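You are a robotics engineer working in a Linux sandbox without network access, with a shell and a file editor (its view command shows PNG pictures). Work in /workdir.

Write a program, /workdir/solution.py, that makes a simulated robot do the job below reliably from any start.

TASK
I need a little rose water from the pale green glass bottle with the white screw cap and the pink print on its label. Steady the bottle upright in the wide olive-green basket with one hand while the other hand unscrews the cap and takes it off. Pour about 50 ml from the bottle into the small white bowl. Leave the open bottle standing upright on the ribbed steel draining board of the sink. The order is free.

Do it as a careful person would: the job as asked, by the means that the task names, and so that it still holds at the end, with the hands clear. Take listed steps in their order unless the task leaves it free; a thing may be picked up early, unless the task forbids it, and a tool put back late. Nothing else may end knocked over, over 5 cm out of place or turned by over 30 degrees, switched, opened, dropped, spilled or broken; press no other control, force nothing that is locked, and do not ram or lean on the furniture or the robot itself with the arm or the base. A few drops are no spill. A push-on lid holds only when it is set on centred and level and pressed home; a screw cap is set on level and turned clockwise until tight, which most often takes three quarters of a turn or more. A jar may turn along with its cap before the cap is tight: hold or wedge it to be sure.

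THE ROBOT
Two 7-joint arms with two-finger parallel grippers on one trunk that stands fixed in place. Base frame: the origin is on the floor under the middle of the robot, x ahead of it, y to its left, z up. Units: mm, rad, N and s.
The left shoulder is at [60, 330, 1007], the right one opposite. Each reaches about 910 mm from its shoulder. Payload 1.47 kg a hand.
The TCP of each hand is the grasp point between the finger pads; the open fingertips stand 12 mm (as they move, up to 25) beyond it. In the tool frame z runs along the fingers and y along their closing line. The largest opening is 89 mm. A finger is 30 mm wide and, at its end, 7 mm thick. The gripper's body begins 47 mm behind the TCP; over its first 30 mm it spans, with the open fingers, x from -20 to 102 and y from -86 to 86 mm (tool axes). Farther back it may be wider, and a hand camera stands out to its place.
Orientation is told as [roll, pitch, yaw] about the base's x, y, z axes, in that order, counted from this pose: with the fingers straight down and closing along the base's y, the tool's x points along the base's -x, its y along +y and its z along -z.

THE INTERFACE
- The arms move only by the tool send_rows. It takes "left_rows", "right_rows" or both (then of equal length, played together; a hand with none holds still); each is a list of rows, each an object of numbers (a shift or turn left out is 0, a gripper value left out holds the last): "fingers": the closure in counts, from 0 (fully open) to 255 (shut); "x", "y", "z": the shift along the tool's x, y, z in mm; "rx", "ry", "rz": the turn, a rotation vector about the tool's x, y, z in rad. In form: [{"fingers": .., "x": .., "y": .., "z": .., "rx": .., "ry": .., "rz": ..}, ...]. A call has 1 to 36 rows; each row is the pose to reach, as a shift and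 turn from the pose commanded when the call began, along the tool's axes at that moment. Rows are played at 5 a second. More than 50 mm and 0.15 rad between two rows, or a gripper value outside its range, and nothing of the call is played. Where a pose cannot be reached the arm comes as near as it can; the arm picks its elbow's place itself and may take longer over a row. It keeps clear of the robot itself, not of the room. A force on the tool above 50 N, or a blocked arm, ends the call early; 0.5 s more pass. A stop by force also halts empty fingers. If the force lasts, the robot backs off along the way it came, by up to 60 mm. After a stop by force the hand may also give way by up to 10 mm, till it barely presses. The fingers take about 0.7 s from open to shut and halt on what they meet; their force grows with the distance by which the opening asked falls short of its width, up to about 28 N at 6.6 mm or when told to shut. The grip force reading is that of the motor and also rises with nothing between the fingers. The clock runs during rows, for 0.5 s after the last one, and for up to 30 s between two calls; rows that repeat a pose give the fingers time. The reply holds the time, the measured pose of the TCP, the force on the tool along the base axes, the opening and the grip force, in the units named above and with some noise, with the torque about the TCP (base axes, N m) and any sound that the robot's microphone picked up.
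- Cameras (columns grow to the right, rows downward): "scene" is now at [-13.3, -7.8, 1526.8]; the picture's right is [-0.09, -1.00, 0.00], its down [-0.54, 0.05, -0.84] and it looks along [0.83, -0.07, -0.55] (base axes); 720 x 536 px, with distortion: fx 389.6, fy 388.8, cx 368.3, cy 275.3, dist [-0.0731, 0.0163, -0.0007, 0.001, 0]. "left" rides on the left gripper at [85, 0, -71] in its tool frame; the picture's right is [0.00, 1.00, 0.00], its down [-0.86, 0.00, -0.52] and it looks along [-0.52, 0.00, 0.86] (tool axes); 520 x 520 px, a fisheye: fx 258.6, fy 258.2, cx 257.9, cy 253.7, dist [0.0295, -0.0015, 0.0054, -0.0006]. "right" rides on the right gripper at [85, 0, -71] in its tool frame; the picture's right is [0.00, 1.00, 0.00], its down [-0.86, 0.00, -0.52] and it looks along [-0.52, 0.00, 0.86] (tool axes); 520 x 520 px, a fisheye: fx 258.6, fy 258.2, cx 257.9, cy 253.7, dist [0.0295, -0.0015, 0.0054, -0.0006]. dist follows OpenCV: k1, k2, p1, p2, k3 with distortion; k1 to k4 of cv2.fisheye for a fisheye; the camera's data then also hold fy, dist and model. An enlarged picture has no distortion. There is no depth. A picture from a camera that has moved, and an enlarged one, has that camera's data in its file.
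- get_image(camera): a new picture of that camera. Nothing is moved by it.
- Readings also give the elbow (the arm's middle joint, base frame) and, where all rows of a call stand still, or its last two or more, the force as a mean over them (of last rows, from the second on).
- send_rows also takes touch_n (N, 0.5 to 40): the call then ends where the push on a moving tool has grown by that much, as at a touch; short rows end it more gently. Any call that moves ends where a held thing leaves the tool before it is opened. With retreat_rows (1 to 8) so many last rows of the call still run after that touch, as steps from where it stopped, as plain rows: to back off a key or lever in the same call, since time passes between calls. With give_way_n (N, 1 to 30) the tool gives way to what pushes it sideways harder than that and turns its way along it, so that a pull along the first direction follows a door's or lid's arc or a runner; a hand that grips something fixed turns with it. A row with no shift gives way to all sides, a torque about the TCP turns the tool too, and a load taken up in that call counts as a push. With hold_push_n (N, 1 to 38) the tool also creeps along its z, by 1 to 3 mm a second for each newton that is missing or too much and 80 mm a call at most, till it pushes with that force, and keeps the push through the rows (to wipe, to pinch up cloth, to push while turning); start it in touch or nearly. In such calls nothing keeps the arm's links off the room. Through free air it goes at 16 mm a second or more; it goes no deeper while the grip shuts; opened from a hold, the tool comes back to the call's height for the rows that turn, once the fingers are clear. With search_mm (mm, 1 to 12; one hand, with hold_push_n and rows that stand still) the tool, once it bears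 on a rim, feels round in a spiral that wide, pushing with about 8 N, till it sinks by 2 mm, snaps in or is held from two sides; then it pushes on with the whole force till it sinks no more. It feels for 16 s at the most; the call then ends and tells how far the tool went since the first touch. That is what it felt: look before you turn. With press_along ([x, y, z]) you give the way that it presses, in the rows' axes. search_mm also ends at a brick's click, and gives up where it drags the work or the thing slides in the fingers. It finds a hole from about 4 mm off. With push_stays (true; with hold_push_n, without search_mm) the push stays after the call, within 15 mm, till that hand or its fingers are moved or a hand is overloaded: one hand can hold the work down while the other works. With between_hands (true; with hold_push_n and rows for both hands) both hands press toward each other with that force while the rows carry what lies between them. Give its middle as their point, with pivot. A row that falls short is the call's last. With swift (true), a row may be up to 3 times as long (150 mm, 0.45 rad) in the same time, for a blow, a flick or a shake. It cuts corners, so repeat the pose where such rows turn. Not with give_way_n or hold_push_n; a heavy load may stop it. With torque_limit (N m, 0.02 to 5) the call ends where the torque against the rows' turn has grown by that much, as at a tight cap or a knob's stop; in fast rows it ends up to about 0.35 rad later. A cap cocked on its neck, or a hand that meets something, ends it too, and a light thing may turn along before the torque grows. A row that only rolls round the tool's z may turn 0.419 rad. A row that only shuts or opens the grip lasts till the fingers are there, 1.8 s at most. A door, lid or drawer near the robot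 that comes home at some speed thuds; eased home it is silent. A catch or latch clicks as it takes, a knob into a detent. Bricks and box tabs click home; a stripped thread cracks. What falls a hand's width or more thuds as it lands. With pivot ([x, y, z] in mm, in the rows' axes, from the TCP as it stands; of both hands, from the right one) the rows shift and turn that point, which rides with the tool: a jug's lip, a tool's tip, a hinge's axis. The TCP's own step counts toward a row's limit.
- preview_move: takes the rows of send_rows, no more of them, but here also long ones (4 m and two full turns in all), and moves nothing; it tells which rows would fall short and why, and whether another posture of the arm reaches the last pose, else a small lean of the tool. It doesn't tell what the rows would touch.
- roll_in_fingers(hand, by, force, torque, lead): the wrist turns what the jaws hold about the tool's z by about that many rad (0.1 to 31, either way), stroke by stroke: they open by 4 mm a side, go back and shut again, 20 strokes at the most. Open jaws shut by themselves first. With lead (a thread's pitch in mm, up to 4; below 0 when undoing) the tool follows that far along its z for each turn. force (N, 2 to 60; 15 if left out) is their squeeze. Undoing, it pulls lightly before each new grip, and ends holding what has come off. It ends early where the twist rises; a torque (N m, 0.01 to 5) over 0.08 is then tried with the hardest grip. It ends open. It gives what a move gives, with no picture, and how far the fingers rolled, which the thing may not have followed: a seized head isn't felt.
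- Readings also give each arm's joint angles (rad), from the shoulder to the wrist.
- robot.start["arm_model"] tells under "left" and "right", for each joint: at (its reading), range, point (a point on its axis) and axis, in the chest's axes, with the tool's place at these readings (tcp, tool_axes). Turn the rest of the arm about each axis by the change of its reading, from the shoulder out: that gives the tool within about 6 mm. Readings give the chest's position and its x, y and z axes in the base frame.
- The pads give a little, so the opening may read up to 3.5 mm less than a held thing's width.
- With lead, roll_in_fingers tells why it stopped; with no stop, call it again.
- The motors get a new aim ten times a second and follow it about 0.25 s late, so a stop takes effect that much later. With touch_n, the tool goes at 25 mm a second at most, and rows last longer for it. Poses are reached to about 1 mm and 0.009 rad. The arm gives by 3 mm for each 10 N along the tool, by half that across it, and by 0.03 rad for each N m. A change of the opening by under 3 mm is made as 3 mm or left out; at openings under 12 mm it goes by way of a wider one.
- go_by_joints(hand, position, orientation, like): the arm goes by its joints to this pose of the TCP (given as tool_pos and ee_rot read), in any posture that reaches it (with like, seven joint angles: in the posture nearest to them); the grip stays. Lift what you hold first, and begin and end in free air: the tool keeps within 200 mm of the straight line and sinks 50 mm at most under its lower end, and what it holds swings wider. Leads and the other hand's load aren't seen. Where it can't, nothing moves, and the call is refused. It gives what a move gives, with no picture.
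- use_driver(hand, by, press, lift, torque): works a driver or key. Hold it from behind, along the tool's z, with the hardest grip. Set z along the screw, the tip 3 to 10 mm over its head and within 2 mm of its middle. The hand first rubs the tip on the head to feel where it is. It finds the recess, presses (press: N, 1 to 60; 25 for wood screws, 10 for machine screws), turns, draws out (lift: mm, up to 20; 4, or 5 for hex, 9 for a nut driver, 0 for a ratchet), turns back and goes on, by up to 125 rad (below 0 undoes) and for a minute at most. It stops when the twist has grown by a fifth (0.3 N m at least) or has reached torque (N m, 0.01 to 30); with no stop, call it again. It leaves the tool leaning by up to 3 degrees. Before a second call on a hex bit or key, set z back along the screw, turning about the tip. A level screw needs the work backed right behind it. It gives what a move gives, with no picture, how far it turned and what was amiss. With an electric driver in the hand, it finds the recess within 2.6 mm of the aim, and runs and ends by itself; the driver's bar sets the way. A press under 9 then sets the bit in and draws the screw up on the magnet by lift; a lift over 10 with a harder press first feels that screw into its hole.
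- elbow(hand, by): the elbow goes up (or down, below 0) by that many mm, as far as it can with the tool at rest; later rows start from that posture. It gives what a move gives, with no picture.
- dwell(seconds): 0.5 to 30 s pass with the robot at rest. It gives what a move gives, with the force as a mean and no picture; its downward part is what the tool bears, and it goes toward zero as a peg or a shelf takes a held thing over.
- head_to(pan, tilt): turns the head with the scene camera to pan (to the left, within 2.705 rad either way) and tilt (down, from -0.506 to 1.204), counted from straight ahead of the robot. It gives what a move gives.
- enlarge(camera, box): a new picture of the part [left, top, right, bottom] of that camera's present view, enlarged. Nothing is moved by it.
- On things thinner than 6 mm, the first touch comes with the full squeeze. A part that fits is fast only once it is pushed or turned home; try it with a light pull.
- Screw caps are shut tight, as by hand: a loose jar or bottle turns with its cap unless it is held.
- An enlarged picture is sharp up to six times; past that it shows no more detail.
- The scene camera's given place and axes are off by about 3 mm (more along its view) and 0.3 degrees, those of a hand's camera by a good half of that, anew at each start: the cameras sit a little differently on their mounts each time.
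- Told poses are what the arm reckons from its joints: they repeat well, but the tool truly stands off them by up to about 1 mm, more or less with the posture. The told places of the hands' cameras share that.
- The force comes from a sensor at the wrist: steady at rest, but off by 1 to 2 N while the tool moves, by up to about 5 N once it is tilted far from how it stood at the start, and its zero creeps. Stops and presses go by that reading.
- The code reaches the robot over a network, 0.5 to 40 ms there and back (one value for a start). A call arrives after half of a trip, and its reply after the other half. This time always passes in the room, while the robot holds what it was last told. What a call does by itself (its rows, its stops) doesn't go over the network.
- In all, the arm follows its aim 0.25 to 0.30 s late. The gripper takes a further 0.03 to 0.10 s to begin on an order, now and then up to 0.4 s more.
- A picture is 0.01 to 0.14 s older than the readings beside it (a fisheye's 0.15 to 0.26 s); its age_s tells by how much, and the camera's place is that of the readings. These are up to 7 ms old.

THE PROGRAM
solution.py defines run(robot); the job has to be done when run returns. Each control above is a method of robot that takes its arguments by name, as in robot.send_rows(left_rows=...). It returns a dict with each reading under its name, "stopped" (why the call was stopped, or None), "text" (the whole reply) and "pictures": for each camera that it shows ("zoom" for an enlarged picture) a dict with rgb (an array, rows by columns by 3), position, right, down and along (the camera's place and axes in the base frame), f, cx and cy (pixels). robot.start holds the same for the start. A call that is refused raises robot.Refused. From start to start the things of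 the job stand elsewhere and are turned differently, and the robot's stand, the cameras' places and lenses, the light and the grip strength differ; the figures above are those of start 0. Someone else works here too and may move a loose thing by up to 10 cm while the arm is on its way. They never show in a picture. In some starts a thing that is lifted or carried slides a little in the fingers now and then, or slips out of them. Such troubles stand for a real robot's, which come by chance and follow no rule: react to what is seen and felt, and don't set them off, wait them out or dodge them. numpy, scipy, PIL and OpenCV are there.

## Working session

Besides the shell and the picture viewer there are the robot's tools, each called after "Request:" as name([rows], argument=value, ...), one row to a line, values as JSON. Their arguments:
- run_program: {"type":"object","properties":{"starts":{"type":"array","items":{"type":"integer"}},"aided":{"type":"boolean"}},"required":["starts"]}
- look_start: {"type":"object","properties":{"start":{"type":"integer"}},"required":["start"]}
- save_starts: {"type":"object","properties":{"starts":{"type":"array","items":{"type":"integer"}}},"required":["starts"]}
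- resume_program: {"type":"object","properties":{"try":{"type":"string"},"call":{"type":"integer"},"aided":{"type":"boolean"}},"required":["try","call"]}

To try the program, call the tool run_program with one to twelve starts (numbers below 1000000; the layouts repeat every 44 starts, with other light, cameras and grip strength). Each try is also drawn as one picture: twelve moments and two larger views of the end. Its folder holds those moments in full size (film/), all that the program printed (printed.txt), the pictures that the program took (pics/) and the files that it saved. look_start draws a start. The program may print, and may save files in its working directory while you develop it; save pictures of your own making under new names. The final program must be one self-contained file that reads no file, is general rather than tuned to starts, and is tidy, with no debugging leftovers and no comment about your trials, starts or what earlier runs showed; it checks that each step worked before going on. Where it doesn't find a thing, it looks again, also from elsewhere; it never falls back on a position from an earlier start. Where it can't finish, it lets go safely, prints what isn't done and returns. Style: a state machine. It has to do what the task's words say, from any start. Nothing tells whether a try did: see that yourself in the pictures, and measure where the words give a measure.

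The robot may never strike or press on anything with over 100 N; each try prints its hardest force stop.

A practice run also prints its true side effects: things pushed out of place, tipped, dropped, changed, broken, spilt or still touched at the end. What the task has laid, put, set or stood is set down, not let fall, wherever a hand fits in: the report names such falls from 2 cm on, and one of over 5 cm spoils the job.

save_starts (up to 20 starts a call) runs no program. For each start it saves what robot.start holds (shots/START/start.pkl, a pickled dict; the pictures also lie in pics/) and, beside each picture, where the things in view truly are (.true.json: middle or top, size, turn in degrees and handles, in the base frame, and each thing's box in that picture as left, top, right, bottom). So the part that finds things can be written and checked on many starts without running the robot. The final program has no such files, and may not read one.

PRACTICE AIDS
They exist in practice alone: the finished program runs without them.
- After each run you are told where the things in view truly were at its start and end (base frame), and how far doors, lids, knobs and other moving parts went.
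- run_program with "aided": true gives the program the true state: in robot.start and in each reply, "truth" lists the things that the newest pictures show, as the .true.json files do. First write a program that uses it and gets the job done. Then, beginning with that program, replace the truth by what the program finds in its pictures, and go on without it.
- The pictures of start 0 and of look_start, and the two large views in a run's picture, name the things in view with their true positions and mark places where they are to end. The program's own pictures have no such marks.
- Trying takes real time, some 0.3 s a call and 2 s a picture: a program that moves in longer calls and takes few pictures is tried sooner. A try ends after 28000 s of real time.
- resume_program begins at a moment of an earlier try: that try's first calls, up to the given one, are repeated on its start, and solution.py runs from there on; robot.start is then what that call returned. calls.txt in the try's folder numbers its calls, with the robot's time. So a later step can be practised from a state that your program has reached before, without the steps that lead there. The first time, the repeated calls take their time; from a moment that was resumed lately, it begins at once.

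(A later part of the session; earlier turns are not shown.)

```bash
cd /workdir && ls && cat build.sh && wc -l src/* && ls runs | tail -30
```

```text
__pycache__
build.sh
dev
pics
runs
shots
solution.py
src
start0
tab.py
cd /workdir; cat src/00_head.py src/10_view.py src/30_hand.py src/50_job.py > /tmp/sol.py
if [ "$1" = dev ]; then cat /tmp/sol.py dev/wrap.py > solution.py; else cp /tmp/sol.py solution.py; fi
python3 -m py_compile solution.py; wc -l solution.py
  198 src/00_head.py
  196 src/10_view.py
  125 src/30_hand.py
  398 src/50_job.py
  917 total
020_start16
020_start17
020_start19
020_start25
020_start28
020_start8
021_start25
021_start44
021_start62
021_start64
021_start65
021_start66
021_start67
021_start70
021_start73
021_start74
021_start75
021_start8
022_start25
022_start46
022_start47
022_start48
022_start49
022_start50
022_start51
022_start53
022_start56
022_start62
022_start67
022_start68
```

```bash
cd /workdir && cat src/00_head.py src/10_view.py
```

```text
"""Pour about 50 ml of rose water into the white bowl and leave the bottle on the draining board.

The left hand steadies the bottle in the basket while the right hand turns the cap off from the
side, stroke by stroke, and lays it on the board. The left hand pours, watched by the right
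hand's camera, and stands the bottle back in the basket, because the board is beyond its reach.
The right hand carries it on from there. Units: mm, N, s and ml; angles in degrees unless noted.
"""
import time
import warnings
from collections import Counter, namedtuple
from contextlib import suppress
from enum import Enum
from functools import partial

import cv2
import numpy as np
from scipy import ndimage
from scipy.spatial.transform import Rotation

UP = np.array([0.0, 0.0, 1.0])

# The bottle; heights count from its foot. The outline lists (height, radius).
BOTTLE_RADIUS = 34.0
BOTTLE_OUTLINE = np.array([(0, 34), (35, 34), (70, 34), (105, 34), (140, 34), (160, 31), (185, 22),
                           (211, 13), (248, 13)], float)
STRIPES, COLLAR_HEIGHT, LIP_HEIGHT = (48.5, 122.0), 232.0, 248.0
CAP_BOTTOM, CAP_PITCH = 235.0, 4.0

# The basket and the bowl; heights count from the worktop. The wall lists (height, inner radius).
WORKTOP, RIB_PITCH = 890.0, 35.0
BASKET_RADIUS, BASKET_HEIGHT, BASKET_FLOOR = 150.0, 78.0, 4.0
BOWL_RADIUS, BOWL_HEIGHT, BOWL_FLOOR = 54.3, 61.0, 3.0
BOWL_WALL = np.array([(-2, 17.5), (3, 22.4), (11, 29.2), (20, 35.9), (27.5, 41.3), (40, 46.5), (61, 52)])

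# The grips. A hand comes from the side with its camera up and its fingers dipping a little; its
# grasp point stays a little short of the bottle's axis.
BODY_GRIP_HEIGHT, BODY_GRIP_DIP, BODY_GRIP_SHORT = 112.0, 14.0, 3.0
CAP_GRIP_HEIGHT, CAP_GRIP_DIP, CAP_GRIP_SHORT = 255.0, 30.0, 9.0
BODY_WIDTHS, CAP_WIDTHS = (62.0, 71.0), (28.5, 35.0)
OPEN, ROUND_CAP, SHUT = 0, 115, 255
STAND_OFFS = ((240, 110), (150, 60), (75, 20))    # back and up from the grip, on the way to it
DROOP = 1.5                                       # of a hand under the bottle's weight
MOST_SLIDE = 20.0                                 # of the bottle in the fingers
CARRY_HEIGHT = WORKTOP + BASKET_HEIGHT + 55       # of the bottle's foot

# The pour.
WANTED_ML, TOLERANCE_ML = 50.0, 6.0
RUN_ON_ML, STOP_LAG = 7.5, 1.0                    # after a reading, so much and so long it runs on
SLOW_FLOW = 3.0                                   # ml a second; below it the bottle tips further
SAFE_TILT, DRY_TILT, CAREFUL_TILT, LAST_TILT = 60.0, 79.0, 85.0, 102.0
MOST_WEIGHT_POURED = 1.8

# The robot.
SHOULDER = {"left": np.array([60.0, 330.0, 1007.0]), "right": np.array([60.0, -330.0, 1007.0])}
CAMERA_IN_TOOL = np.array([85.0, 0.0, -71.0])
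HAND_CORNERS = np.array(
    [(sx * x, sy * y, z) for sx in (-1, 1) for sy in (-1, 1) for x, y, z in
     [(15, 48, 18), (15, 55, -20), (8, 82, -62), (24, 50, -48), (38, 48, -150), (45, 45, -250)]]
    + [(x, sy * 17, z) for sy in (-1, 1) for x, z in
       [(-56, -82), (-56, -118), (109, -85), (93, -63), (72, -75)]], float)


class Failed(Exception):
    """A step that could not be done."""


# ---------------------------------------------------------------------------------------------
# Geometry
# ---------------------------------------------------------------------------------------------

Pose = namedtuple("Pose", "p R")
FINGERS_DOWN = np.diag([-1.0, 1.0, -1.0])


def turn(rotation_vector):
    return Rotation.from_rotvec(rotation_vector).as_matrix()


def rotvec(R):
    return Rotation.from_matrix(R).as_rotvec()


def heading(yaw):
    return np.array([np.cos(np.radians(yaw)), np.sin(np.radians(yaw)), 0.0])


def yaw_of(v):
    return float(np.degrees(np.arctan2(v[1], v[0])))


def apart(a, b):
    """The level distance between points."""
    return np.linalg.norm(np.subtract(a, b)[..., :2], axis=-1)


def at_height(p, z):
    return np.array([p[0], p[1], z])


def from_side(yaw, dip):
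    """Tool axes with the camera up and the fingers pointing along yaw, dip below the level."""
    z = np.cos(np.radians(dip)) * heading(yaw) - np.sin(np.radians(dip)) * UP
    y = heading(yaw - 90)
    return np.column_stack([np.cross(y, z), y, z])


def shifted(pose, back=0.0, up=0.0):
    return Pose(pose.p - back * pose.R[:, 2] + up * UP, pose.R)


def blend(a, b, t):
    return Pose(a.p + t * (b.p - a.p), turn(t * rotvec(b.R @ a.R.T)) @ a.R)


def reach_to_spare(hand, pose):
    """How much farther the wrist could go from the shoulder with the tool at this pose."""
    wrist = pose.R.T @ (pose.p - SHOULDER[hand]) - [0, 0, 247]
    return 649 - np.hypot(wrist[2], np.hypot(wrist[0], wrist[1]) - 76)


def on_cap(foot, yaw, up=0.0):
    """The pose of a hand on the cap of a bottle that stands at foot."""
    R = from_side(yaw, CAP_GRIP_DIP)
    return Pose(foot + (CAP_GRIP_HEIGHT + up) * UP - CAP_GRIP_SHORT * R[:, 2], R)


class Bottle(namedtuple("Bottle", "foot axis")):
    """Where the bottle is, in the base frame or in the frame of the hand that holds it."""

    def at(self, height):
        return self.foot + height * self.axis

    @property
    def tilt(self):
        return float(np.degrees(np.arccos(np.clip(self.axis[2], -1, 1))))

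    def in_tool(self, pose):
        return Bottle(pose.R.T @ (self.foot - pose.p), pose.R.T @ self.axis)

    def in_base(self, pose):
        return Bottle(pose.p + pose.R @ self.foot, pose.R @ self.axis)

    def standing(self, foot, yaw):
        """The pose in which a hand that holds the bottle so has it upright at foot."""
        dip = np.degrees(np.arctan2(-self.axis[2], self.axis[0])) - DROOP
        R = from_side(yaw, np.clip(dip, 6, 32))
        return Pose(foot - R @ self.foot, R)

    def skin(self):
        """Points all over the glass, in the frame of the hand."""
        angles = np.arange(16) * np.pi / 8
        ring = np.outer(np.cos(angles), [0, 1, 0]) + np.outer(np.sin(angles), np.cross(self.axis, [0, 1, 0]))
        return np.vstack([self.at(h) + r * ring for h, r in BOTTLE_OUTLINE])


class Pouring:
    """The left hand's poses for tipping the bottle about its lip, clear of what stands below."""
    LIP_SHORT, LIP_ABOVE, CLEARANCE = 10.0, 42.0, 14.0

    def __init__(self, held, bowl, basket):
        self.held, self.bowl, self.basket = held, bowl, basket
        self.yaw = min(range(-70, -15, 3), key=self.cost)

    def cost(self, yaw):
        spare = min(reach_to_spare("left", self.pose(tilt, yaw)) for tilt in (0, SAFE_TILT, DRY_TILT, LAST_TILT))
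        lip = self.held.in_base(self.pose(88, yaw)).at(LIP_HEIGHT)
        return lip[2] + 5 * max(0, 25 - spare) + 0.5 * abs(yaw + 48)

    def pose(self, tilt, yaw=None):
        yaw = self.yaw if yaw is None else yaw
        upright, toward = from_side(yaw, BODY_GRIP_DIP - DROOP), heading(yaw + 90)
        R, far_tipped = (turn(np.radians(t) * np.cross(UP, toward)) @ upright for t in (tilt, max(tilt, SAFE_TILT)))
        p = at_height(self.bowl - self.LIP_SHORT * toward - far_tipped @ self.held.at(LIP_HEIGHT), 0)
        corners = p + np.vstack([HAND_CORNERS, self.held.skin()]) @ R.T
        below = WORKTOP + np.maximum(BASKET_HEIGHT * (apart(corners, self.basket) < BASKET_RADIUS + 18),
                                     BOWL_HEIGHT * (apart(corners, self.bowl) < BOWL_RADIUS + 12))
        lowest = np.interp(tilt, (0, SAFE_TILT, DRY_TILT), (CARRY_HEIGHT, CARRY_HEIGHT - 20, WORKTOP))
        z = max((np.maximum(below + self.CLEARANCE, lowest) - corners[:, 2]).max(),
                WORKTOP + BOWL_HEIGHT + self.LIP_ABOVE - (R @ self.held.at(LIP_HEIGHT))[2])
        return Pose(p + z * UP, R)

    def path(self, first, last):
        return [self.pose(tilt) for tilt in np.linspace(first, last, 2 + int(abs(last - first) / 6))]

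    def watching(self):
        """The right hand's pose for looking into the bowl past the bottle."""
        choices = []
        for bearing in range(40, 100, 5):
            for distance in (230, 260, 300, 340):
                eye = at_height(self.bowl - distance * heading(bearing), WORKTOP + 385)
                R = from_side(min(bearing, (bearing + yaw_of(eye - SHOULDER["right"])) / 2), 30)
                pose = Pose(eye - R @ CAMERA_IN_TOOL, R)
                cost = (abs(bearing - self.yaw - 140) + 0.1 * distance + 5 * max(0, 30 - reach_to_spare("right", pose))
                        + max(0, pose.p[0] - self.basket[0] - 70))
                choices.append((cost, pose))
        return min(choices, key=lambda choice: choice[0])[1]




# ---------------------------------------------------------------------------------------------
# Seeing: models of the things are laid over the pictures and moved until they fit
# ---------------------------------------------------------------------------------------------

class View:
    """A picture with its camera, split into layers that do not depend on the exposure."""

    def __init__(self, picture):
        red, green, blue = np.moveaxis(np.log(np.asarray(picture["rgb"], np.float32) + 12), -1, 0)
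        self.layers = {"bright": (red + green + blue) / 3, "pink": red - green, "blue": blue - red, "olive": green - blue}
        self.smoothed = {}
        self.shape = red.shape
        self.position = np.array(picture["position"], float)
        self.axes = Rotation.from_matrix([picture["right"], picture["down"], picture["along"]]).as_matrix()
        self.f = picture["f"]
        self.focal = np.array([self.f, picture.get("fy", self.f)], np.float32)
        self.centre = np.array([picture["cx"], picture["cy"]], np.float32)
        self.dist = [float(k) for k in picture.get("dist", [0] * 5)]
        self.fisheye = picture.get("model") == "fisheye"

    def project(self, points):
        """The pixels [column, row] of points in the base frame."""
        x, y, z = np.moveaxis(((points - self.position) @ self.axes.T).astype(np.float32), -1, 0)
        if self.fisheye:
            k1, k2, k3, k4 = self.dist
            r = np.hypot(x, y) + 1e-6
            angle = np.arctan2(r, z)
            a2 = angle * angle
            scale = angle * (1 + a2 * (k1 + a2 * (k2 + a2 * (k3 + a2 * k4)))) / r
            u, v = x * scale, y * scale
        else:
            k1, k2, p1, p2, k3 = self.dist
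            x, y = x / np.maximum(z, 1), y / np.maximum(z, 1)
            r2 = np.minimum(x * x + y * y, 4)
            scale = 1 + r2 * (k1 + r2 * (k2 + r2 * k3))
            u = x * scale + 2 * p1 * x * y + p2 * (r2 + 2 * x * x)
            v = y * scale + p1 * (r2 + 2 * y * y) + 2 * p2 * x * y
        return np.stack([u, v], -1) * self.focal + self.centre

    def read(self, points, blur, *layers):
        """The layers' values at the points, smoothed over blur mm; NaN outside the picture."""
        distance = np.linalg.norm(points.reshape(-1, 3)[::97].mean(0) - self.position)
        sigma = max(0.5, round(2 * blur * self.f / distance) / 2)
        pixels = self.project(points).reshape(len(points), -1, 2).astype(np.float32)
        values = []
        for layer in layers:
            if (layer, sigma) not in self.smoothed:
                self.smoothed[layer, sigma] = cv2.GaussianBlur(self.layers[layer], (0, 0), sigma)
            found = cv2.remap(self.smoothed[layer, sigma], pixels, None, cv2.INTER_LINEAR, borderValue=np.nan)
            values.append(found.reshape(points.shape[:-1]))
        return values if len(layers) > 1 else values[0]

    def rings(self, feet, axes, circles, angles):
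        """Points [thing, circle, angle] on the circles (height, radius) of round things. Angle 0
        faces the camera."""
        axes = np.broadcast_to(axes, feet.shape)
        across = np.cross(axes, self.position - feet)
        across /= np.linalg.norm(across, axis=1, keepdims=True)
        facing, angles = np.cross(across, axes), np.radians(angles)[:, None]
        outward = np.cos(angles) * facing[:, None] + np.sin(angles) * across[:, None]
        heights, radii = np.transpose(circles)[:, :, None, None]
        return feet[:, None, None] + heights * axes[:, None, None] + radii * outward[:, None]


def agreement(contrast, full):
    """The share of the last axis that shows a contrast, each point counting 1 at the most."""
    return np.nan_to_num(np.clip(contrast / full, -0.3, 1)).mean(-1)


def search(match, centre, reach, step):
    """The three numbers within reach of a centre that match best, and their match."""
    best, reach = np.array(centre, float), np.array(reach, float)
    while True:
        grid = [np.arange(-int(r / step), int(r / step) + 1) * step for r in reach]
        trials = best + np.stack(np.meshgrid(*grid), -1).reshape(-1, 3)
        matches = np.concatenate([match(trials[i:i + 2000], max(0.3, 0.4 * step))
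                                  for i in range(0, len(trials), 2000)])
        best = trials[np.argmax(matches)]
        if step < 0.5:
            return best, float(matches.max())
        reach, step = 1.4 * step * (reach > 0), step / 3


def bottle_match(view, feet, blur, axes=UP):
    """Two pink stripes bound the label; green glass tapers from there to a white collar."""
    low, high = STRIPES
    circles = [(h, BOTTLE_RADIUS) for h in (low, high, low + 7, high - 7, low - 10, high + 10)]
    circles += [(COLLAR_HEIGHT, 15.5), (COLLAR_HEIGHT - 10, 13)]
    pink = view.read(view.rings(feet, axes, circles, np.linspace(-72, 72, 11)), blur, "pink")
    stripes = agreement(pink[:, :2] - np.maximum(pink[:, 2:4], pink[:, 4:6]), 0.5).mean(1)
    glass = agreement(pink[:, [2, 3, 6]] - pink[:, [4, 5, 7]], 0.2)
    heights = np.linspace(150, 222, 7)
    radii, gap = np.interp(heights, *BOTTLE_OUTLINE.T), 2.5 + blur
    circles = np.vstack([np.c_[heights, radii + gap], np.c_[heights, radii - gap]])
    sides = view.read(view.rings(feet, axes, circles, [-90, 90]), max(blur, 1.0), "pink")
    outline = agreement(sides[:, :7] - sides[:, 7:], 0.2).mean(1)
    return 0.4 * stripes + glass @ [0.05, 0.05, 0.15] + 0.35 * outline


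def bare_neck_match(view, bottle):
    """Green glass above the collar, where the white cap was."""
    feet = bottle.foot + np.arange(-8, 9)[:, None] * bottle.axis
    rings = view.rings(feet, bottle.axis, [(COLLAR_HEIGHT, 15.5), (COLLAR_HEIGHT - 10, 13), (COLLAR_HEIGHT + 10, 13)],
                       np.linspace(-40, 40, 5))
    pink = view.read(rings, 0.7, "pink")
    collar = np.argmax(agreement(pink[:, 0] - pink[:, 1], 0.2))
    return agreement(pink[collar, 0] - pink[collar, 2], 0.12)


def bowl_match(view, feet, blur):
    """A bright rim with the dark worktop behind it, beside it and in front of the bowl's foot."""
    gap = 0.5 + 1.5 * blur
    rim = [(BOWL_HEIGHT, BOWL_RADIUS - gap), (BOWL_HEIGHT, BOWL_RADIUS + gap)]
    edge = view.read(view.rings(feet, UP, rim, np.linspace(80, 280, 41)), blur, "bright")
    inside = view.read(view.rings(feet, UP, [(BOWL_HEIGHT, 20), (BOWL_HEIGHT, 42)], np.arange(0, 360, 40)), 2.0, "bright")
    front = view.read(view.rings(feet, UP, [(BOWL_HEIGHT, 42), (0, 66)], np.linspace(-90, 90, 9)), 2.0, "bright")
    spotted = np.nan_to_num(np.minimum(np.abs(inside[:, 0] - inside[:, 1]), 0.5), nan=0.5).mean(1)
    return 0.75 * agreement(edge[:, 0] - edge[:, 1], 1.3) + 0.25 * agreement(front[:, 0] - front[:, 1], 1.0) - 0.5 * spotted


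def basket_match(view, feet, blur):
    """Olive green all over within the rim, and not beyond it."""
    gap = 3 + 1.5 * blur
    circles = [(BASKET_HEIGHT, r) for r in (BASKET_RADIUS - gap, BASKET_RADIUS + gap, 100)]
    olive = view.read(view.rings(feet, UP, circles, np.arange(0, 360, 9)), max(blur, 1.5), "olive")
    return 0.8 * agreement(olive[:, 0] - olive[:, 1], 0.15) + 0.2 * agreement(olive[:, 2] - 0.1, 0.1)


def fit_held(view, pose, held):
    """Where a bottle sits in the fingers, and its match. Between flat pads it can only slide
    along itself, slide along the fingers and lean about their closing line."""
    across = np.cross(held.axis, [0.0, 1.0, 0.0])

    def varied(changes):
        slide, shift, lean = np.atleast_2d(changes).T[:, :, None]
        axes = np.cos(lean / BODY_GRIP_HEIGHT) * held.axis + np.sin(lean / BODY_GRIP_HEIGHT) * across
        return held.at(BODY_GRIP_HEIGHT - slide) + shift * across - BODY_GRIP_HEIGHT * axes, axes

    def match(changes, blur):
        feet, axes = varied(changes)
        return bottle_match(view, pose.p + feet @ pose.R.T, blur, axes @ pose.R.T)

    best, quality = search(match, (54, 0, 0), (78, 18, 42), 3.0)
    return Bottle(*(v[0] for v in varied(best))), quality


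def ribbed_area(view, step=2.0):
    """Points of the worktop that show the draining board's ribs, and how far inside them each is."""
    x, y = np.arange(450, 1100, step), np.arange(-750, 250, step)
    points = np.stack(np.meshgrid(x, y, [WORKTOP], indexing="ij"), -1)[:, :, 0]
    bright = np.nan_to_num(view.read(points, 1.0, "bright"))
    lines = ndimage.gaussian_filter1d(bright - ndimage.median_filter(bright, (11, 1)), 8 / step, axis=1)
    waves = np.sqrt(np.minimum(np.abs(lines), 0.25)) * np.exp(2j * np.pi * x / RIB_PITCH)[:, None]
    depth = ndimage.distance_transform_edt(np.abs(ndimage.gaussian_filter(waves, (30 / step, 12 / step))) > 0.045)
    patches, _ = ndimage.label(depth > 20 / step)
    inside = (patches == patches.flat[np.argmax(depth)]) & (patches > 0)
    return points[inside], step * depth[inside]


class Gauge:
    """Reads how much the bowl holds from where the water's blue tint ends on its wall."""
    STEP, BAND, LEAST_TINT, MENISCUS = 0.25, 12, 0.022, 0.9

    def __init__(self, empty, foot, bottle):
        heights = np.arange(BOWL_WALL[0, 0], 50, self.STEP)
        radii = np.interp(heights, *BOWL_WALL.T)
        slices = np.pi * radii ** 2 * self.STEP * (heights > BOWL_FLOOR) / 1000
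        self.volumes = np.interp(heights - self.MENISCUS, heights, np.cumsum(slices))
        self.wall = empty.rings(foot[None], UP, np.c_[heights, radii], np.arange(0, 360, 4))[0]
        self.dry, bright = empty.read(self.wall, 0.5, "blue", "bright")
        self.eye, rim = empty.position, foot + BOWL_HEIGHT * UP
        rays = self.eye - self.wall
        at_rim = self.wall + rays * (rim - self.wall)[..., 2:] / rays[..., 2:]
        self.in_sight = ((np.linalg.norm(at_rim - rim, axis=-1) < BOWL_RADIUS - 5)
                         & (bright > np.nanmedian(bright) - 0.6) & self.clear_of(bottle))

    def clear_of(self, bottle):
        """The points of the wall that the bottle does not hide."""
        heights = np.arange(40, LIP_HEIGHT + 1, 8.0)
        centres, radii = bottle.at(heights[:, None]) - self.eye, np.interp(heights, *BOTTLE_OUTLINE.T)
        rays = (self.wall - self.eye) / np.linalg.norm(self.wall - self.eye, axis=-1, keepdims=True)
        return ((centres ** 2).sum(1) - (rays @ centres.T) ** 2 > (radii + 7) ** 2).all(-1)

    def read(self, view, bottle):
        """The millilitres in the bowl."""
        seen = self.in_sight & self.clear_of(bottle)
        columns = seen[(self.volumes > 20) & (self.volumes < 80)].all(0)
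        if columns.sum() < 6:
            raise Failed("the inside of the bowl is hidden")
        tint = np.where(seen, view.read(self.wall, 0.5, "blue") - self.dry, np.nan)[:, columns]
        bands = np.lib.stride_tricks.sliding_window_view(tint, self.BAND, axis=0).mean(-1)
        edges = np.nan_to_num(bands[:-self.BAND] - bands[self.BAND:])
        levels = self.volumes[edges.argmax(0) + self.BAND]
        return float(np.median(np.where(edges.max(0) > self.LEAST_TINT, levels, 0)))
```

```bash
cd /workdir && cat src/30_hand.py
```

```text
# ---------------------------------------------------------------------------------------------
# The robot
# ---------------------------------------------------------------------------------------------

class Body:
    """The robot's controls, with its newest readings."""
    PICTURE_AGE = 0.3

    def __init__(self, robot):
        self.robot = robot
        self.readings = robot.start

    def call(self, control, **arguments):
        try:
            reply = getattr(self.robot, control)(**arguments)
        except self.robot.Refused as refusal:
            raise Failed(f"{control} was refused: {refusal}") from refusal
        if "left_tool_pos" in reply:
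            self.readings = reply
        return reply

    def view(self, camera):
        time.sleep(self.PICTURE_AGE)
        return View(self.call("get_image", camera=camera)["pictures"][camera])

    def close_up(self, camera, wide, point, radius):
        """An enlarged view of what lies within radius of a point, given a wide view from there;
        the wide view itself if that is close already."""
        u, v = wide.project(point)
        half = radius * wide.f / np.linalg.norm(point - wide.position)
        rows, columns = wide.shape
        box = np.clip([u - half, v - half, u + half, v + half], 0, [columns, rows, columns, rows])
        if half > 0.3 * rows or min(box[2] - box[0], box[3] - box[1]) < half:
            return wide
        reply = self.call("enlarge", camera=camera, box=[int(round(side)) for side in box])
        return View(reply["pictures"]["zoom"])


class Hand:
    """One arm, moved by poses in the base frame. aim is the pose that it was last told."""

    def __init__(self, body, name):
        self.body, self.name = body, name
        self.aim = self.pose

    def reading(self, what):
        return self.body.readings[f"{self.name}_{what}"]

    @property
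    def pose(self):
        R = Rotation.from_euler("xyz", self.reading("ee_rot")).as_matrix() @ FINGERS_DOWN
        return Pose(np.array(self.reading("tool_pos"), float), R)

    def grips(self, widths):
        return widths[0] < self.reading("grip_width") < widths[1]

    def is_near(self, pose, distance):
        """Whether every corner of the fingers is within that distance of its place at a pose."""
        now = self.pose
        return np.linalg.norm(now.p - pose.p) + 80 * np.linalg.norm(rotvec(now.R @ pose.R.T)) < distance

    def play(self, poses, fingers=None, **options):
        """Goes through the poses, one a row. Returns why it stopped early, or None."""
        for first in range(0, len(poses), 36):
            part, rows = poses[first:first + 36], []
            for pose in part:
                step = np.r_[self.aim.R.T @ (pose.p - self.aim.p), rotvec(self.aim.R.T @ pose.R)]
                rows.append(dict(zip(("x", "y", "z", "rx", "ry", "rz"), map(float, step))))
                if fingers is not None:
                    rows[-1]["fingers"] = fingers
            reply = self.body.call("send_rows", **{self.name + "_rows": rows}, **options)
            fell_short = "out of reach" in reply["text"]
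            self.aim = self.pose if reply["stopped"] or fell_short else part[-1]
            if reply["stopped"] or not self.is_near(part[-1], 12 if fell_short else 30):
                return reply["stopped"] or "it is out of reach"
        return None

    def move(self, *stations, step=35.0, swing=0.11, **options):
        """Goes through the stations in straight lines, easing in and out, by at most step mm and
        swing rad a row. Returns why it stopped early, or None."""
        stations = [self.aim, *stations]
        lengths = [max(np.linalg.norm(b.p - a.p) / step, np.linalg.norm(rotvec(b.R @ a.R.T)) / swing, 1e-6)
                   for a, b in zip(stations, stations[1:])]
        marks = np.r_[0, np.cumsum(lengths)]
        if marks[-1] < 0.02 and "fingers" not in options:
            return None
        count = int(np.ceil(marks[-1])) + (2 if marks[-1] > 1 else 0)
        speed = np.minimum(3, np.minimum(np.arange(count), np.arange(count)[::-1]) + 1)
        poses = []
        for mark in np.cumsum(speed) / speed.sum() * marks[-1]:
            i = min(np.searchsorted(marks, mark, side="right"), len(lengths)) - 1
            poses.append(blend(stations[i], stations[i + 1], (mark - marks[i]) / lengths[i]))
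        return self.play(poses, **options)

    def go(self, *stations, **options):
        """A move that has to arrive."""
        stopped = self.move(*stations, **options)
        if stopped:
            raise Failed(f"the {self.name} hand did not get to {stations[-1].p.round()}: {stopped}")

    def feel(self, pose, newton, step, **options):
        """Goes straight toward a pose until it meets that force. Tells whether it did."""
        start, way = self.aim, pose.p - self.aim.p
        stopped = self.move(pose, step=step, touch_n=newton, **options)
        if stopped and "row's line" in stopped:
            self.aim = blend(start, pose, np.clip((self.pose.p - start.p) @ way / (way @ way), 0, 1))
        return stopped is not None

    def swing_to(self, pose, posture):
        """Goes by the joints to a pose, in the posture nearest to the given one."""
        with warnings.catch_warnings():
            warnings.simplefilter("ignore")
            angles = Rotation.from_matrix(pose.R @ FINGERS_DOWN).as_euler("xyz")
        self.body.call("go_by_joints", hand=self.name, position=pose.p.tolist(),
                       orientation=angles.tolist(), like=list(posture))
        self.aim = pose if np.linalg.norm(self.pose.p - pose.p) < 4 else self.pose

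    def grip(self, fingers):
        self.body.call("send_rows", **{self.name + "_rows": [{"fingers": fingers}]})

    def force(self):
        """The force on the tool, as last read."""
        return np.array(self.reading("contact_force"))
```

```bash
cd /workdir && cat src/50_job.py
```

```text
# ---------------------------------------------------------------------------------------------
# The job
# ---------------------------------------------------------------------------------------------

# How to look for a thing: the height of its foot, a ball (height, radius) that holds it, the first
# step of the search, and the match that is asked where it is expected and where it is not.
Thing = namedtuple("Thing", "name match level middle radius step likely sure")
BOTTLE = Thing("bottle", bottle_match, WORKTOP + BASKET_FLOOR, 130, 150, 5, 0.33, 0.4)
BOWL = Thing("bowl", bowl_match, WORKTOP, 15, 80, 6, 0.34, 0.65)
BASKET = Thing("basket", basket_match, WORKTOP, 60, 200, 10, 0.33, 0.42)
HELD_MATCH = 0.17

# The hands wait beside the head's view, with the right elbow turned in and away from the fridge.
READY = {"left": (Pose(np.array([600.0, 420.0, 1130.0]), from_side(-10, 14)), (-1.6, 0.55, 1.8, 2.5, 0.2, -0.45, -0.7)),
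         "right": (Pose(np.array([570.0, -350.0, 1150.0]), from_side(0, 25)), (1.65, 1.1, -2.0, 2.35, 2.1, 0.75, -1.25))}
# The head's pan and tilt (rad) and the hands' shift for each look round.
LOOKOUTS = ((0.0, 0.58, (0, 0, 0)), (0.3, 0.7, (-20, 70, 70)), (-0.3, 0.7, (20, -70, 50)))
BOARD_YAW = 10.0


class State(Enum):
    SURVEY = "survey"
    GRASP = "grasp"
    UNSCREW = "unscrew"
    LAY_CAP = "lay_cap"
    LIFT = "lift"
    AIM = "aim"
    TIP = "tip"
    POUR = "pour"
    TIP_BACK = "tip_back"
    TO_BASKET = "to_basket"
    TO_BOARD = "to_board"
    RELEASE = "release"
    CHECK = "check"
    DONE = "done"


class Job:
    """A state machine: each state is a method that checks its own work and returns the next state."""
    MOST_VISITS = 10

    def __init__(self, robot):
        self.body = Body(robot)
        self.left, self.right = Hand(self.body, "left"), Hand(self.body, "right")
        self.carrier, self.watcher = self.left, self.right
        self.state, self.visits = State.SURVEY, Counter()
        self.places = {}            # the foot of each thing, as last seen
        self.board = None           # the draining board's points, and how far inside it they are
        self.taken_spots = []       # on the board
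        self.held = None            # the bottle in the carrier's frame
        self.tare = 0.0             # the carrier's upward force reading when empty
        self.pouring = None
        self.cap_off, self.poured, self.on_board = False, None, False

    def run(self):
        try:
            while self.state is not State.DONE:
                self.visits[self.state] += 1
                if self.visits[self.state] > self.MOST_VISITS:
                    raise Failed("it was tried too often")
                self.state = getattr(self, self.state.value)()
        except Failed as trouble:
            print(f"Stopped at the step '{self.state.value}': {trouble}.")
            self.let_go()
        self.report()

    def report(self):
        print("The cap is off." if self.cap_off else "NOT DONE: taking the cap off.")
        if self.poured is None or abs(self.poured - WANTED_ML) > 2 * TOLERANCE_ML:
            print(f"NOT DONE: pouring about {WANTED_ML:.0f} ml into the bowl.")
        if self.poured is not None:
            print(f"The bowl holds about {self.poured:.0f} ml.")
        print("The bottle stands on the draining board." if self.on_board and self.state is State.DONE
              else "NOT DONE: standing the bottle on the draining board.")

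    # Looking ---------------------------------------------------------------------------------

    def find(self, thing, *cameras, anywhere=False):
        """Looks for a thing round its last place, or all over the worktop, with one camera after
        another. Tells whether one of them saw it."""
        centre, reach = ((780, 0, thing.level), (330, 550, 0)) if anywhere else (self.places[thing], (130, 130, 0))
        for camera in cameras:
            wide = self.body.view(camera)
            place, _ = search(partial(thing.match, wide), centre, reach, thing.step)
            close = self.body.close_up(camera, wide, place + thing.middle * UP, thing.radius)
            place, match = search(partial(thing.match, close), place, (18, 18, 0), 3.0)
            if match > (thing.sure if anywhere else thing.likely):
                self.places[thing] = place
                return True
        return False

    def find_again(self, thing, *cameras):
        if not self.find(thing, *cameras) and not self.find(thing, *cameras, anywhere=True):
            raise Failed(f"the {thing.name} is not to be seen")

    def see_held(self):
        """Sees how the bottle sits in the carrier's fingers. Tells whether a camera showed it."""
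        for camera in (self.watcher.name, "scene"):
            view = self.body.close_up(camera, self.body.view(camera), self.bottle.at(110), 165)
            held, match = fit_held(view, self.carrier.pose, self.held)
            if match > HELD_MATCH:
                self.held = held
                return True
        return False

    def check_held(self):
        if not self.see_held() and self.load() < 3.5:
            raise Failed("the bottle is not in the fingers")

    @property
    def bottle(self):
        return self.held.in_base(self.carrier.pose)

    @property
    def has_slid(self):
        return abs(-self.held.foot @ self.held.axis - BODY_GRIP_HEIGHT) > MOST_SLIDE

    def load(self):
        """The weight that the carrier bears."""
        return self.tare - self.carrier.force()[2]

    def board_spot(self, margin, wish):
        """A free spot that far inside the ribs and clear of the basket, toward a wished point."""
        points, inside = self.board
        cost = (apart(points, wish) + 20 * np.maximum(0, margin - inside)
                + 5 * np.maximum(0, BASKET_RADIUS + 95 - apart(points, self.places[BASKET])))
        for spot in self.taken_spots:
            cost += 10 * np.maximum(0, 85 - apart(points, spot))
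        return points[np.argmin(cost)]

    def bottle_spot(self):
        points, inside = self.board
        return self.board_spot(55, np.average(points, 0, inside) - (30, 0, 0))

    # Moving ----------------------------------------------------------------------------------

    def yaw_to(self, hand, place):
        """A hand comes from its shoulder, turned a little away from the other hand."""
        return yaw_of(place - SHOULDER[hand.name]) + (8 if hand is self.right else -8)

    def on_bottle(self, hand):
        foot = self.places[BOTTLE]
        R = from_side(self.yaw_to(hand, foot), BODY_GRIP_DIP)
        return Pose(foot + BODY_GRIP_HEIGHT * UP - BODY_GRIP_SHORT * R[:, 2], R)

    def stand_off(self, hand):
        """Brings a hand to where it sees the bottle's place and is out of the other hand's way."""
        hand.go(shifted(self.on_bottle(hand), *STAND_OFFS[0]))

    def carry(self, pose):
        """Takes the upright bottle to a pose: first up, if that is higher, and then across."""
        aim = self.carrier.aim
        self.carrier.go(shifted(aim, up=max(0, pose.p[2] - aim.p[2])), pose, step=25)

    def set_down(self, spot, yaw, too_high=25):
        """Stands the bottle on a spot, by touch. Tells whether it stands there, upright; a touch
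        too high above the spot means that something is in the way."""
        hand = self.carrier
        self.check_held()
        if apart(self.bottle.foot, spot) > 35:
            self.carry(self.held.standing(at_height(spot, CARRY_HEIGHT), yaw))
            self.check_held()
        for _ in range(3):
            hand.go(self.held.standing(at_height(spot, max(self.bottle.foot[2], spot[2] + 15)), yaw), step=15)
            touched = (hand.feel(self.held.standing(spot + 12 * UP, yaw), 5, step=5)
                       or hand.feel(self.held.standing(spot - 20 * UP, yaw), 5, step=2.5))
            self.see_held()
            if touched and self.bottle.foot[2] > spot[2] + too_high:
                break
            if (touched or self.load() < 3.5) and self.bottle.tilt < 6:
                self.places[BOTTLE] = at_height(self.bottle.foot, spot[2])
                return True
        self.carry(self.held.standing(at_height(spot, CARRY_HEIGHT), yaw))
        return False

    # The states ------------------------------------------------------------------------------

    def survey(self):
        if self.visits[State.SURVEY] > len(LOOKOUTS):
            missing = [thing.name for thing in (BOTTLE, BASKET, BOWL) if thing not in self.places]
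            raise Failed("not to be seen: " + ", ".join(missing + ["draining board"] * (self.board is None)))
        pan, tilt, shift = LOOKOUTS[self.visits[State.SURVEY] - 1]
        for hand in (self.left, self.right):
            pose, posture = READY[hand.name]
            if self.visits[State.SURVEY] == 1:
                hand.swing_to(pose, posture)
            hand.go(Pose(pose.p + shift, pose.R))
        self.body.call("head_to", pan=pan, tilt=tilt)
        for thing in (BOTTLE, BASKET, BOWL):
            if thing not in self.places:
                self.find(thing, "scene", "right", "left", anywhere=True)
        if self.board is None:
            points, inside = ribbed_area(self.body.view("right"))
            if inside.max(initial=0) > 60:
                self.board = points, inside
        return State.GRASP if len(self.places) == 3 and self.board else State.SURVEY

    def grasp(self):
        """The carrier takes hold of the standing bottle, and looks at it again on the way."""
        hand = self.carrier
        for stand_off in STAND_OFFS:
            expected = self.places[BOTTLE]
            hand.go(shifted(self.on_bottle(hand), *stand_off))
            self.find_again(BOTTLE, hand.name, self.watcher.name, "scene")
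            if apart(expected, self.places[BOTTLE]) > 25:
                return State.GRASP
        if not hand.feel(self.on_bottle(hand), 3.0, step=5):
            self.tare = hand.force()[2]
            hand.grip(SHUT)
            if hand.grips(BODY_WIDTHS):
                foot, axis = Bottle(self.places[BOTTLE], UP).in_tool(hand.pose)
                self.held = Bottle(foot * (1, 0, 1), axis * (1, 0, 1))
                return State.LIFT if self.cap_off else State.UNSCREW
            hand.grip(OPEN)
        hand.go(shifted(hand.aim, *STAND_OFFS[-1]))
        return State.GRASP

    def unscrew(self):
        """The right hand turns the cap, stroke by stroke, until a light pull lifts it off."""
        hand, expected = self.right, self.bottle.at(CAP_BOTTOM)
        self.stand_off(hand)
        if not self.see_held() or self.bottle.tilt > 6:
            return State.RELEASE
        foot = at_height((expected + self.bottle.at(CAP_BOTTOM)) / 2, BOTTLE.level)
        middle = yaw_of(foot - SHOULDER["right"])
        half = max(a for a in range(15, 36) if a == 15 or reach_to_spare("right", on_cap(foot, middle + a, 45)) > 12)
        yaws, rise = middle + np.linspace(-half, half, 12), 0.0
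        hand.go(shifted(on_cap(foot, yaws[0]), back=70), fingers=ROUND_CAP)
        if hand.feel(on_cap(foot, yaws[0]), 5, step=5):
            hand.go(shifted(hand.aim, back=70))
            return State.UNSCREW
        for _ in range(900 // (2 * half)):
            free = hand.force()
            hand.grip(SHUT)
            if not hand.grips(CAP_WIDTHS):
                break
            closing = hand.aim.R[:, 1]
            foot = foot + np.clip(0.3 * (hand.force() - free) @ closing, -2, 2) * closing
            hand.go(*[on_cap(foot, yaw, rise + CAP_PITCH * (yaw - yaws[0]) / 360) for yaw in yaws[1:]], swing=0.13)
            rise += CAP_PITCH * 2 * half / 360
            if not hand.feel(on_cap(foot, yaws[-1], rise + 12), 4, step=3):
                hand.move(on_cap(foot, yaws[-1], 45))
                if hand.grips(CAP_WIDTHS):
                    self.cap_off = True
                    return State.LAY_CAP
                break
            hand.go(on_cap(foot, yaws[-1], rise))
            hand.grip(ROUND_CAP)
            hand.go(*[on_cap(foot, yaw, rise) for yaw in yaws[-2::-1]], swing=0.14)
        hand.grip(ROUND_CAP)
        hand.go(shifted(hand.aim, back=70))
        self.cap_off = self.neck_is_bare()
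        return State.LIFT if self.cap_off else State.UNSCREW

    def neck_is_bare(self):
        self.stand_off(self.right)
        bottle = self.bottle
        view = self.body.close_up("right", self.body.view("right"), bottle.at(CAP_BOTTOM), 50)
        return bare_neck_match(view, bottle) > 0.5

    def lay_cap(self):
        """The cap goes on the draining board, beyond the spot that is meant for the bottle."""
        hand, kept_free = self.right, self.bottle_spot()
        spot = self.board_spot(28, kept_free + (85, -70, 0))
        down = on_cap(spot - CAP_BOTTOM * UP, BOARD_YAW)
        hand.move(Pose(at_height(down.p, hand.aim.p[2]), down.R), shifted(down, up=22))
        if hand.grips(CAP_WIDTHS) and not hand.feel(shifted(down, up=-10), 3, step=2):
            raise Failed("the cap did not meet the board")
        if not hand.grips(CAP_WIDTHS):
            print("The cap has slipped out of the fingers.")
        hand.grip(ROUND_CAP)
        self.taken_spots.append(spot)
        hand.go(shifted(hand.aim, up=30), shifted(down, back=100, up=200))
        return State.LIFT

    def lift(self):
        self.watcher.go(shifted(self.on_bottle(self.watcher), *STAND_OFFS[0]), fingers=OPEN)
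        self.carrier.move(shifted(self.carrier.aim, up=CARRY_HEIGHT - BOTTLE.level), step=20)
        if self.load() < 3.5:
            return State.RELEASE
        if not self.see_held() or self.has_slid:
            return State.TO_BASKET
        self.find_again(BASKET, self.watcher.name, "scene")
        return State.AIM if self.poured is None else State.TO_BOARD

    def aim(self):
        """The bottle goes beside the bowl, and the right hand to where it sees into the bowl."""
        expected = self.places[BOWL]
        self.stand_off(self.right)
        self.pouring = Pouring(self.held, expected, self.places[BASKET])
        self.carry(self.pouring.pose(0))
        self.right.go(self.pouring.watching())
        if not self.find(BOWL, "right"):
            self.stand_off(self.right)
            self.find_again(BOWL, "scene", "right")
            return State.AIM
        return State.TIP if apart(expected, self.places[BOWL]) < 25 else State.AIM

    def tip(self):
        """Tips the bottle to just before it runs, with a look at it and at the bowl on the way."""
        for first, last in ((0, SAFE_TILT), (SAFE_TILT, DRY_TILT)):
            self.left.go(*self.pouring.path(first, last), step=20, swing=0.07)
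            self.check_held()
            if self.has_slid or not self.find(BOWL, "right") or apart(self.places[BOWL], self.pouring.bowl) > 25:
                return State.TIP_BACK
            self.pouring = Pouring(self.held, self.places[BOWL], self.places[BASKET])
        self.left.go(self.pouring.pose(DRY_TILT), step=10)
        return State.POUR

    def pour(self):
        """Lets the water run until the gauge shows enough, and reads it again when it is still."""
        look = partial(self.body.close_up, "right", self.body.view("right"), self.places[BOWL] + BOWL.middle * UP, BOWL.radius)
        gauge = Gauge(look(), self.places[BOWL], self.bottle)
        full, tilt, self.poured = self.load(), DRY_TILT, 0.0
        for run_on in (RUN_ON_ML, 0, 0, 0):
            self.left.go(*self.pouring.path(DRY_TILT, tilt), swing=0.03)
            readings = []
            while tilt < LAST_TILT and full - self.load() < MOST_WEIGHT_POURED:
                readings.append((self.body.readings["time_s"], gauge.read(look(), self.bottle)))
                flow = slope(readings[-4:])
                if len(readings) > 1 and readings[-1][1] + run_on + STOP_LAG * flow > WANTED_ML:
                    break
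                if flow < SLOW_FLOW:
                    tilt += 1.5 if tilt < CAREFUL_TILT else 0.5
                if self.left.play([self.pouring.pose(tilt)]):
                    raise Failed("the pour was disturbed")
            self.left.go(self.pouring.pose(DRY_TILT), step=20)
            self.body.call("dwell", seconds=1.5)
            self.poured = gauge.read(look(), self.bottle)
            if self.poured > WANTED_ML - TOLERANCE_ML:
                break
            tilt -= 1.0
        return State.TIP_BACK

    def tip_back(self):
        self.left.go(*self.pouring.path(self.bottle.tilt, 0)[1:], step=20, swing=0.08)
        self.stand_off(self.right)
        return State.AIM if self.poured is None and not self.has_slid else State.TO_BASKET

    def to_basket(self):
        hand = self.carrier
        self.find_again(BASKET, self.watcher.name, "scene")
        spot = at_height(self.places[BASKET] - (10, 0, 0), BOTTLE.level)
        return State.RELEASE if self.set_down(spot, self.yaw_to(hand, spot)) else State.TO_BASKET

    def to_board(self):
        spot = self.bottle_spot()
        self.on_board = self.set_down(spot, BOARD_YAW, too_high=3 + 8 * self.visits[State.TO_BOARD])
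        self.taken_spots.append(spot)
        return State.RELEASE if self.on_board else State.TO_BOARD

    def release(self):
        hand = self.carrier
        hand.grip(OPEN)
        self.held = None
        away = shifted(hand.aim, 130, 110) if self.on_board else shifted(self.on_bottle(hand), *STAND_OFFS[0])
        hand.go(shifted(hand.aim, 5, 15), shifted(hand.aim, 75, 30), away)
        if self.poured is not None:
            self.carrier, self.watcher = self.right, self.left
        return State.CHECK if self.on_board else State.GRASP

    def check(self):
        expected = self.places[BOTTLE]
        self.find_again(BOTTLE, "right", "left", "scene")
        if apart(expected, self.places[BOTTLE]) > 25:
            raise Failed("the bottle is not where it was stood")
        return State.DONE

    def let_go(self):
        """After a failure: what is held is set down, and the hands draw back."""
        with suppress(Failed):
            if self.state in (State.UNSCREW, State.LAY_CAP):
                if self.cap_off:
                    self.right.feel(Pose(at_height(self.right.aim.p, WORKTOP), self.right.aim.R), 3, step=5)
                self.right.grip(ROUND_CAP)
                self.right.go(shifted(self.right.aim, up=40), shifted(self.right.aim, back=100, up=100))
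        with suppress(Failed):
            if self.held is not None and self.load() > 3.5:
                if self.state in (State.AIM, State.TIP, State.POUR, State.TIP_BACK):
                    self.tip_back()
                spot = at_height(self.places[BASKET], BOTTLE.level)
                if not self.set_down(spot, self.yaw_to(self.carrier, spot)):
                    self.carrier.feel(Pose(at_height(self.carrier.aim.p, WORKTOP + 90), self.carrier.aim.R), 5, step=4)
        with suppress(Failed):
            if self.held is not None and self.load() < 6.5:
                self.release()


def slope(readings):
    """The ml a second that (time, volume) readings show."""
    times, volumes = np.transpose(readings)
    return np.polyfit(times - times[-1], volumes, 1)[0] if len(readings) > 1 else 0.0


def run(robot):
    Job(robot).run()
```

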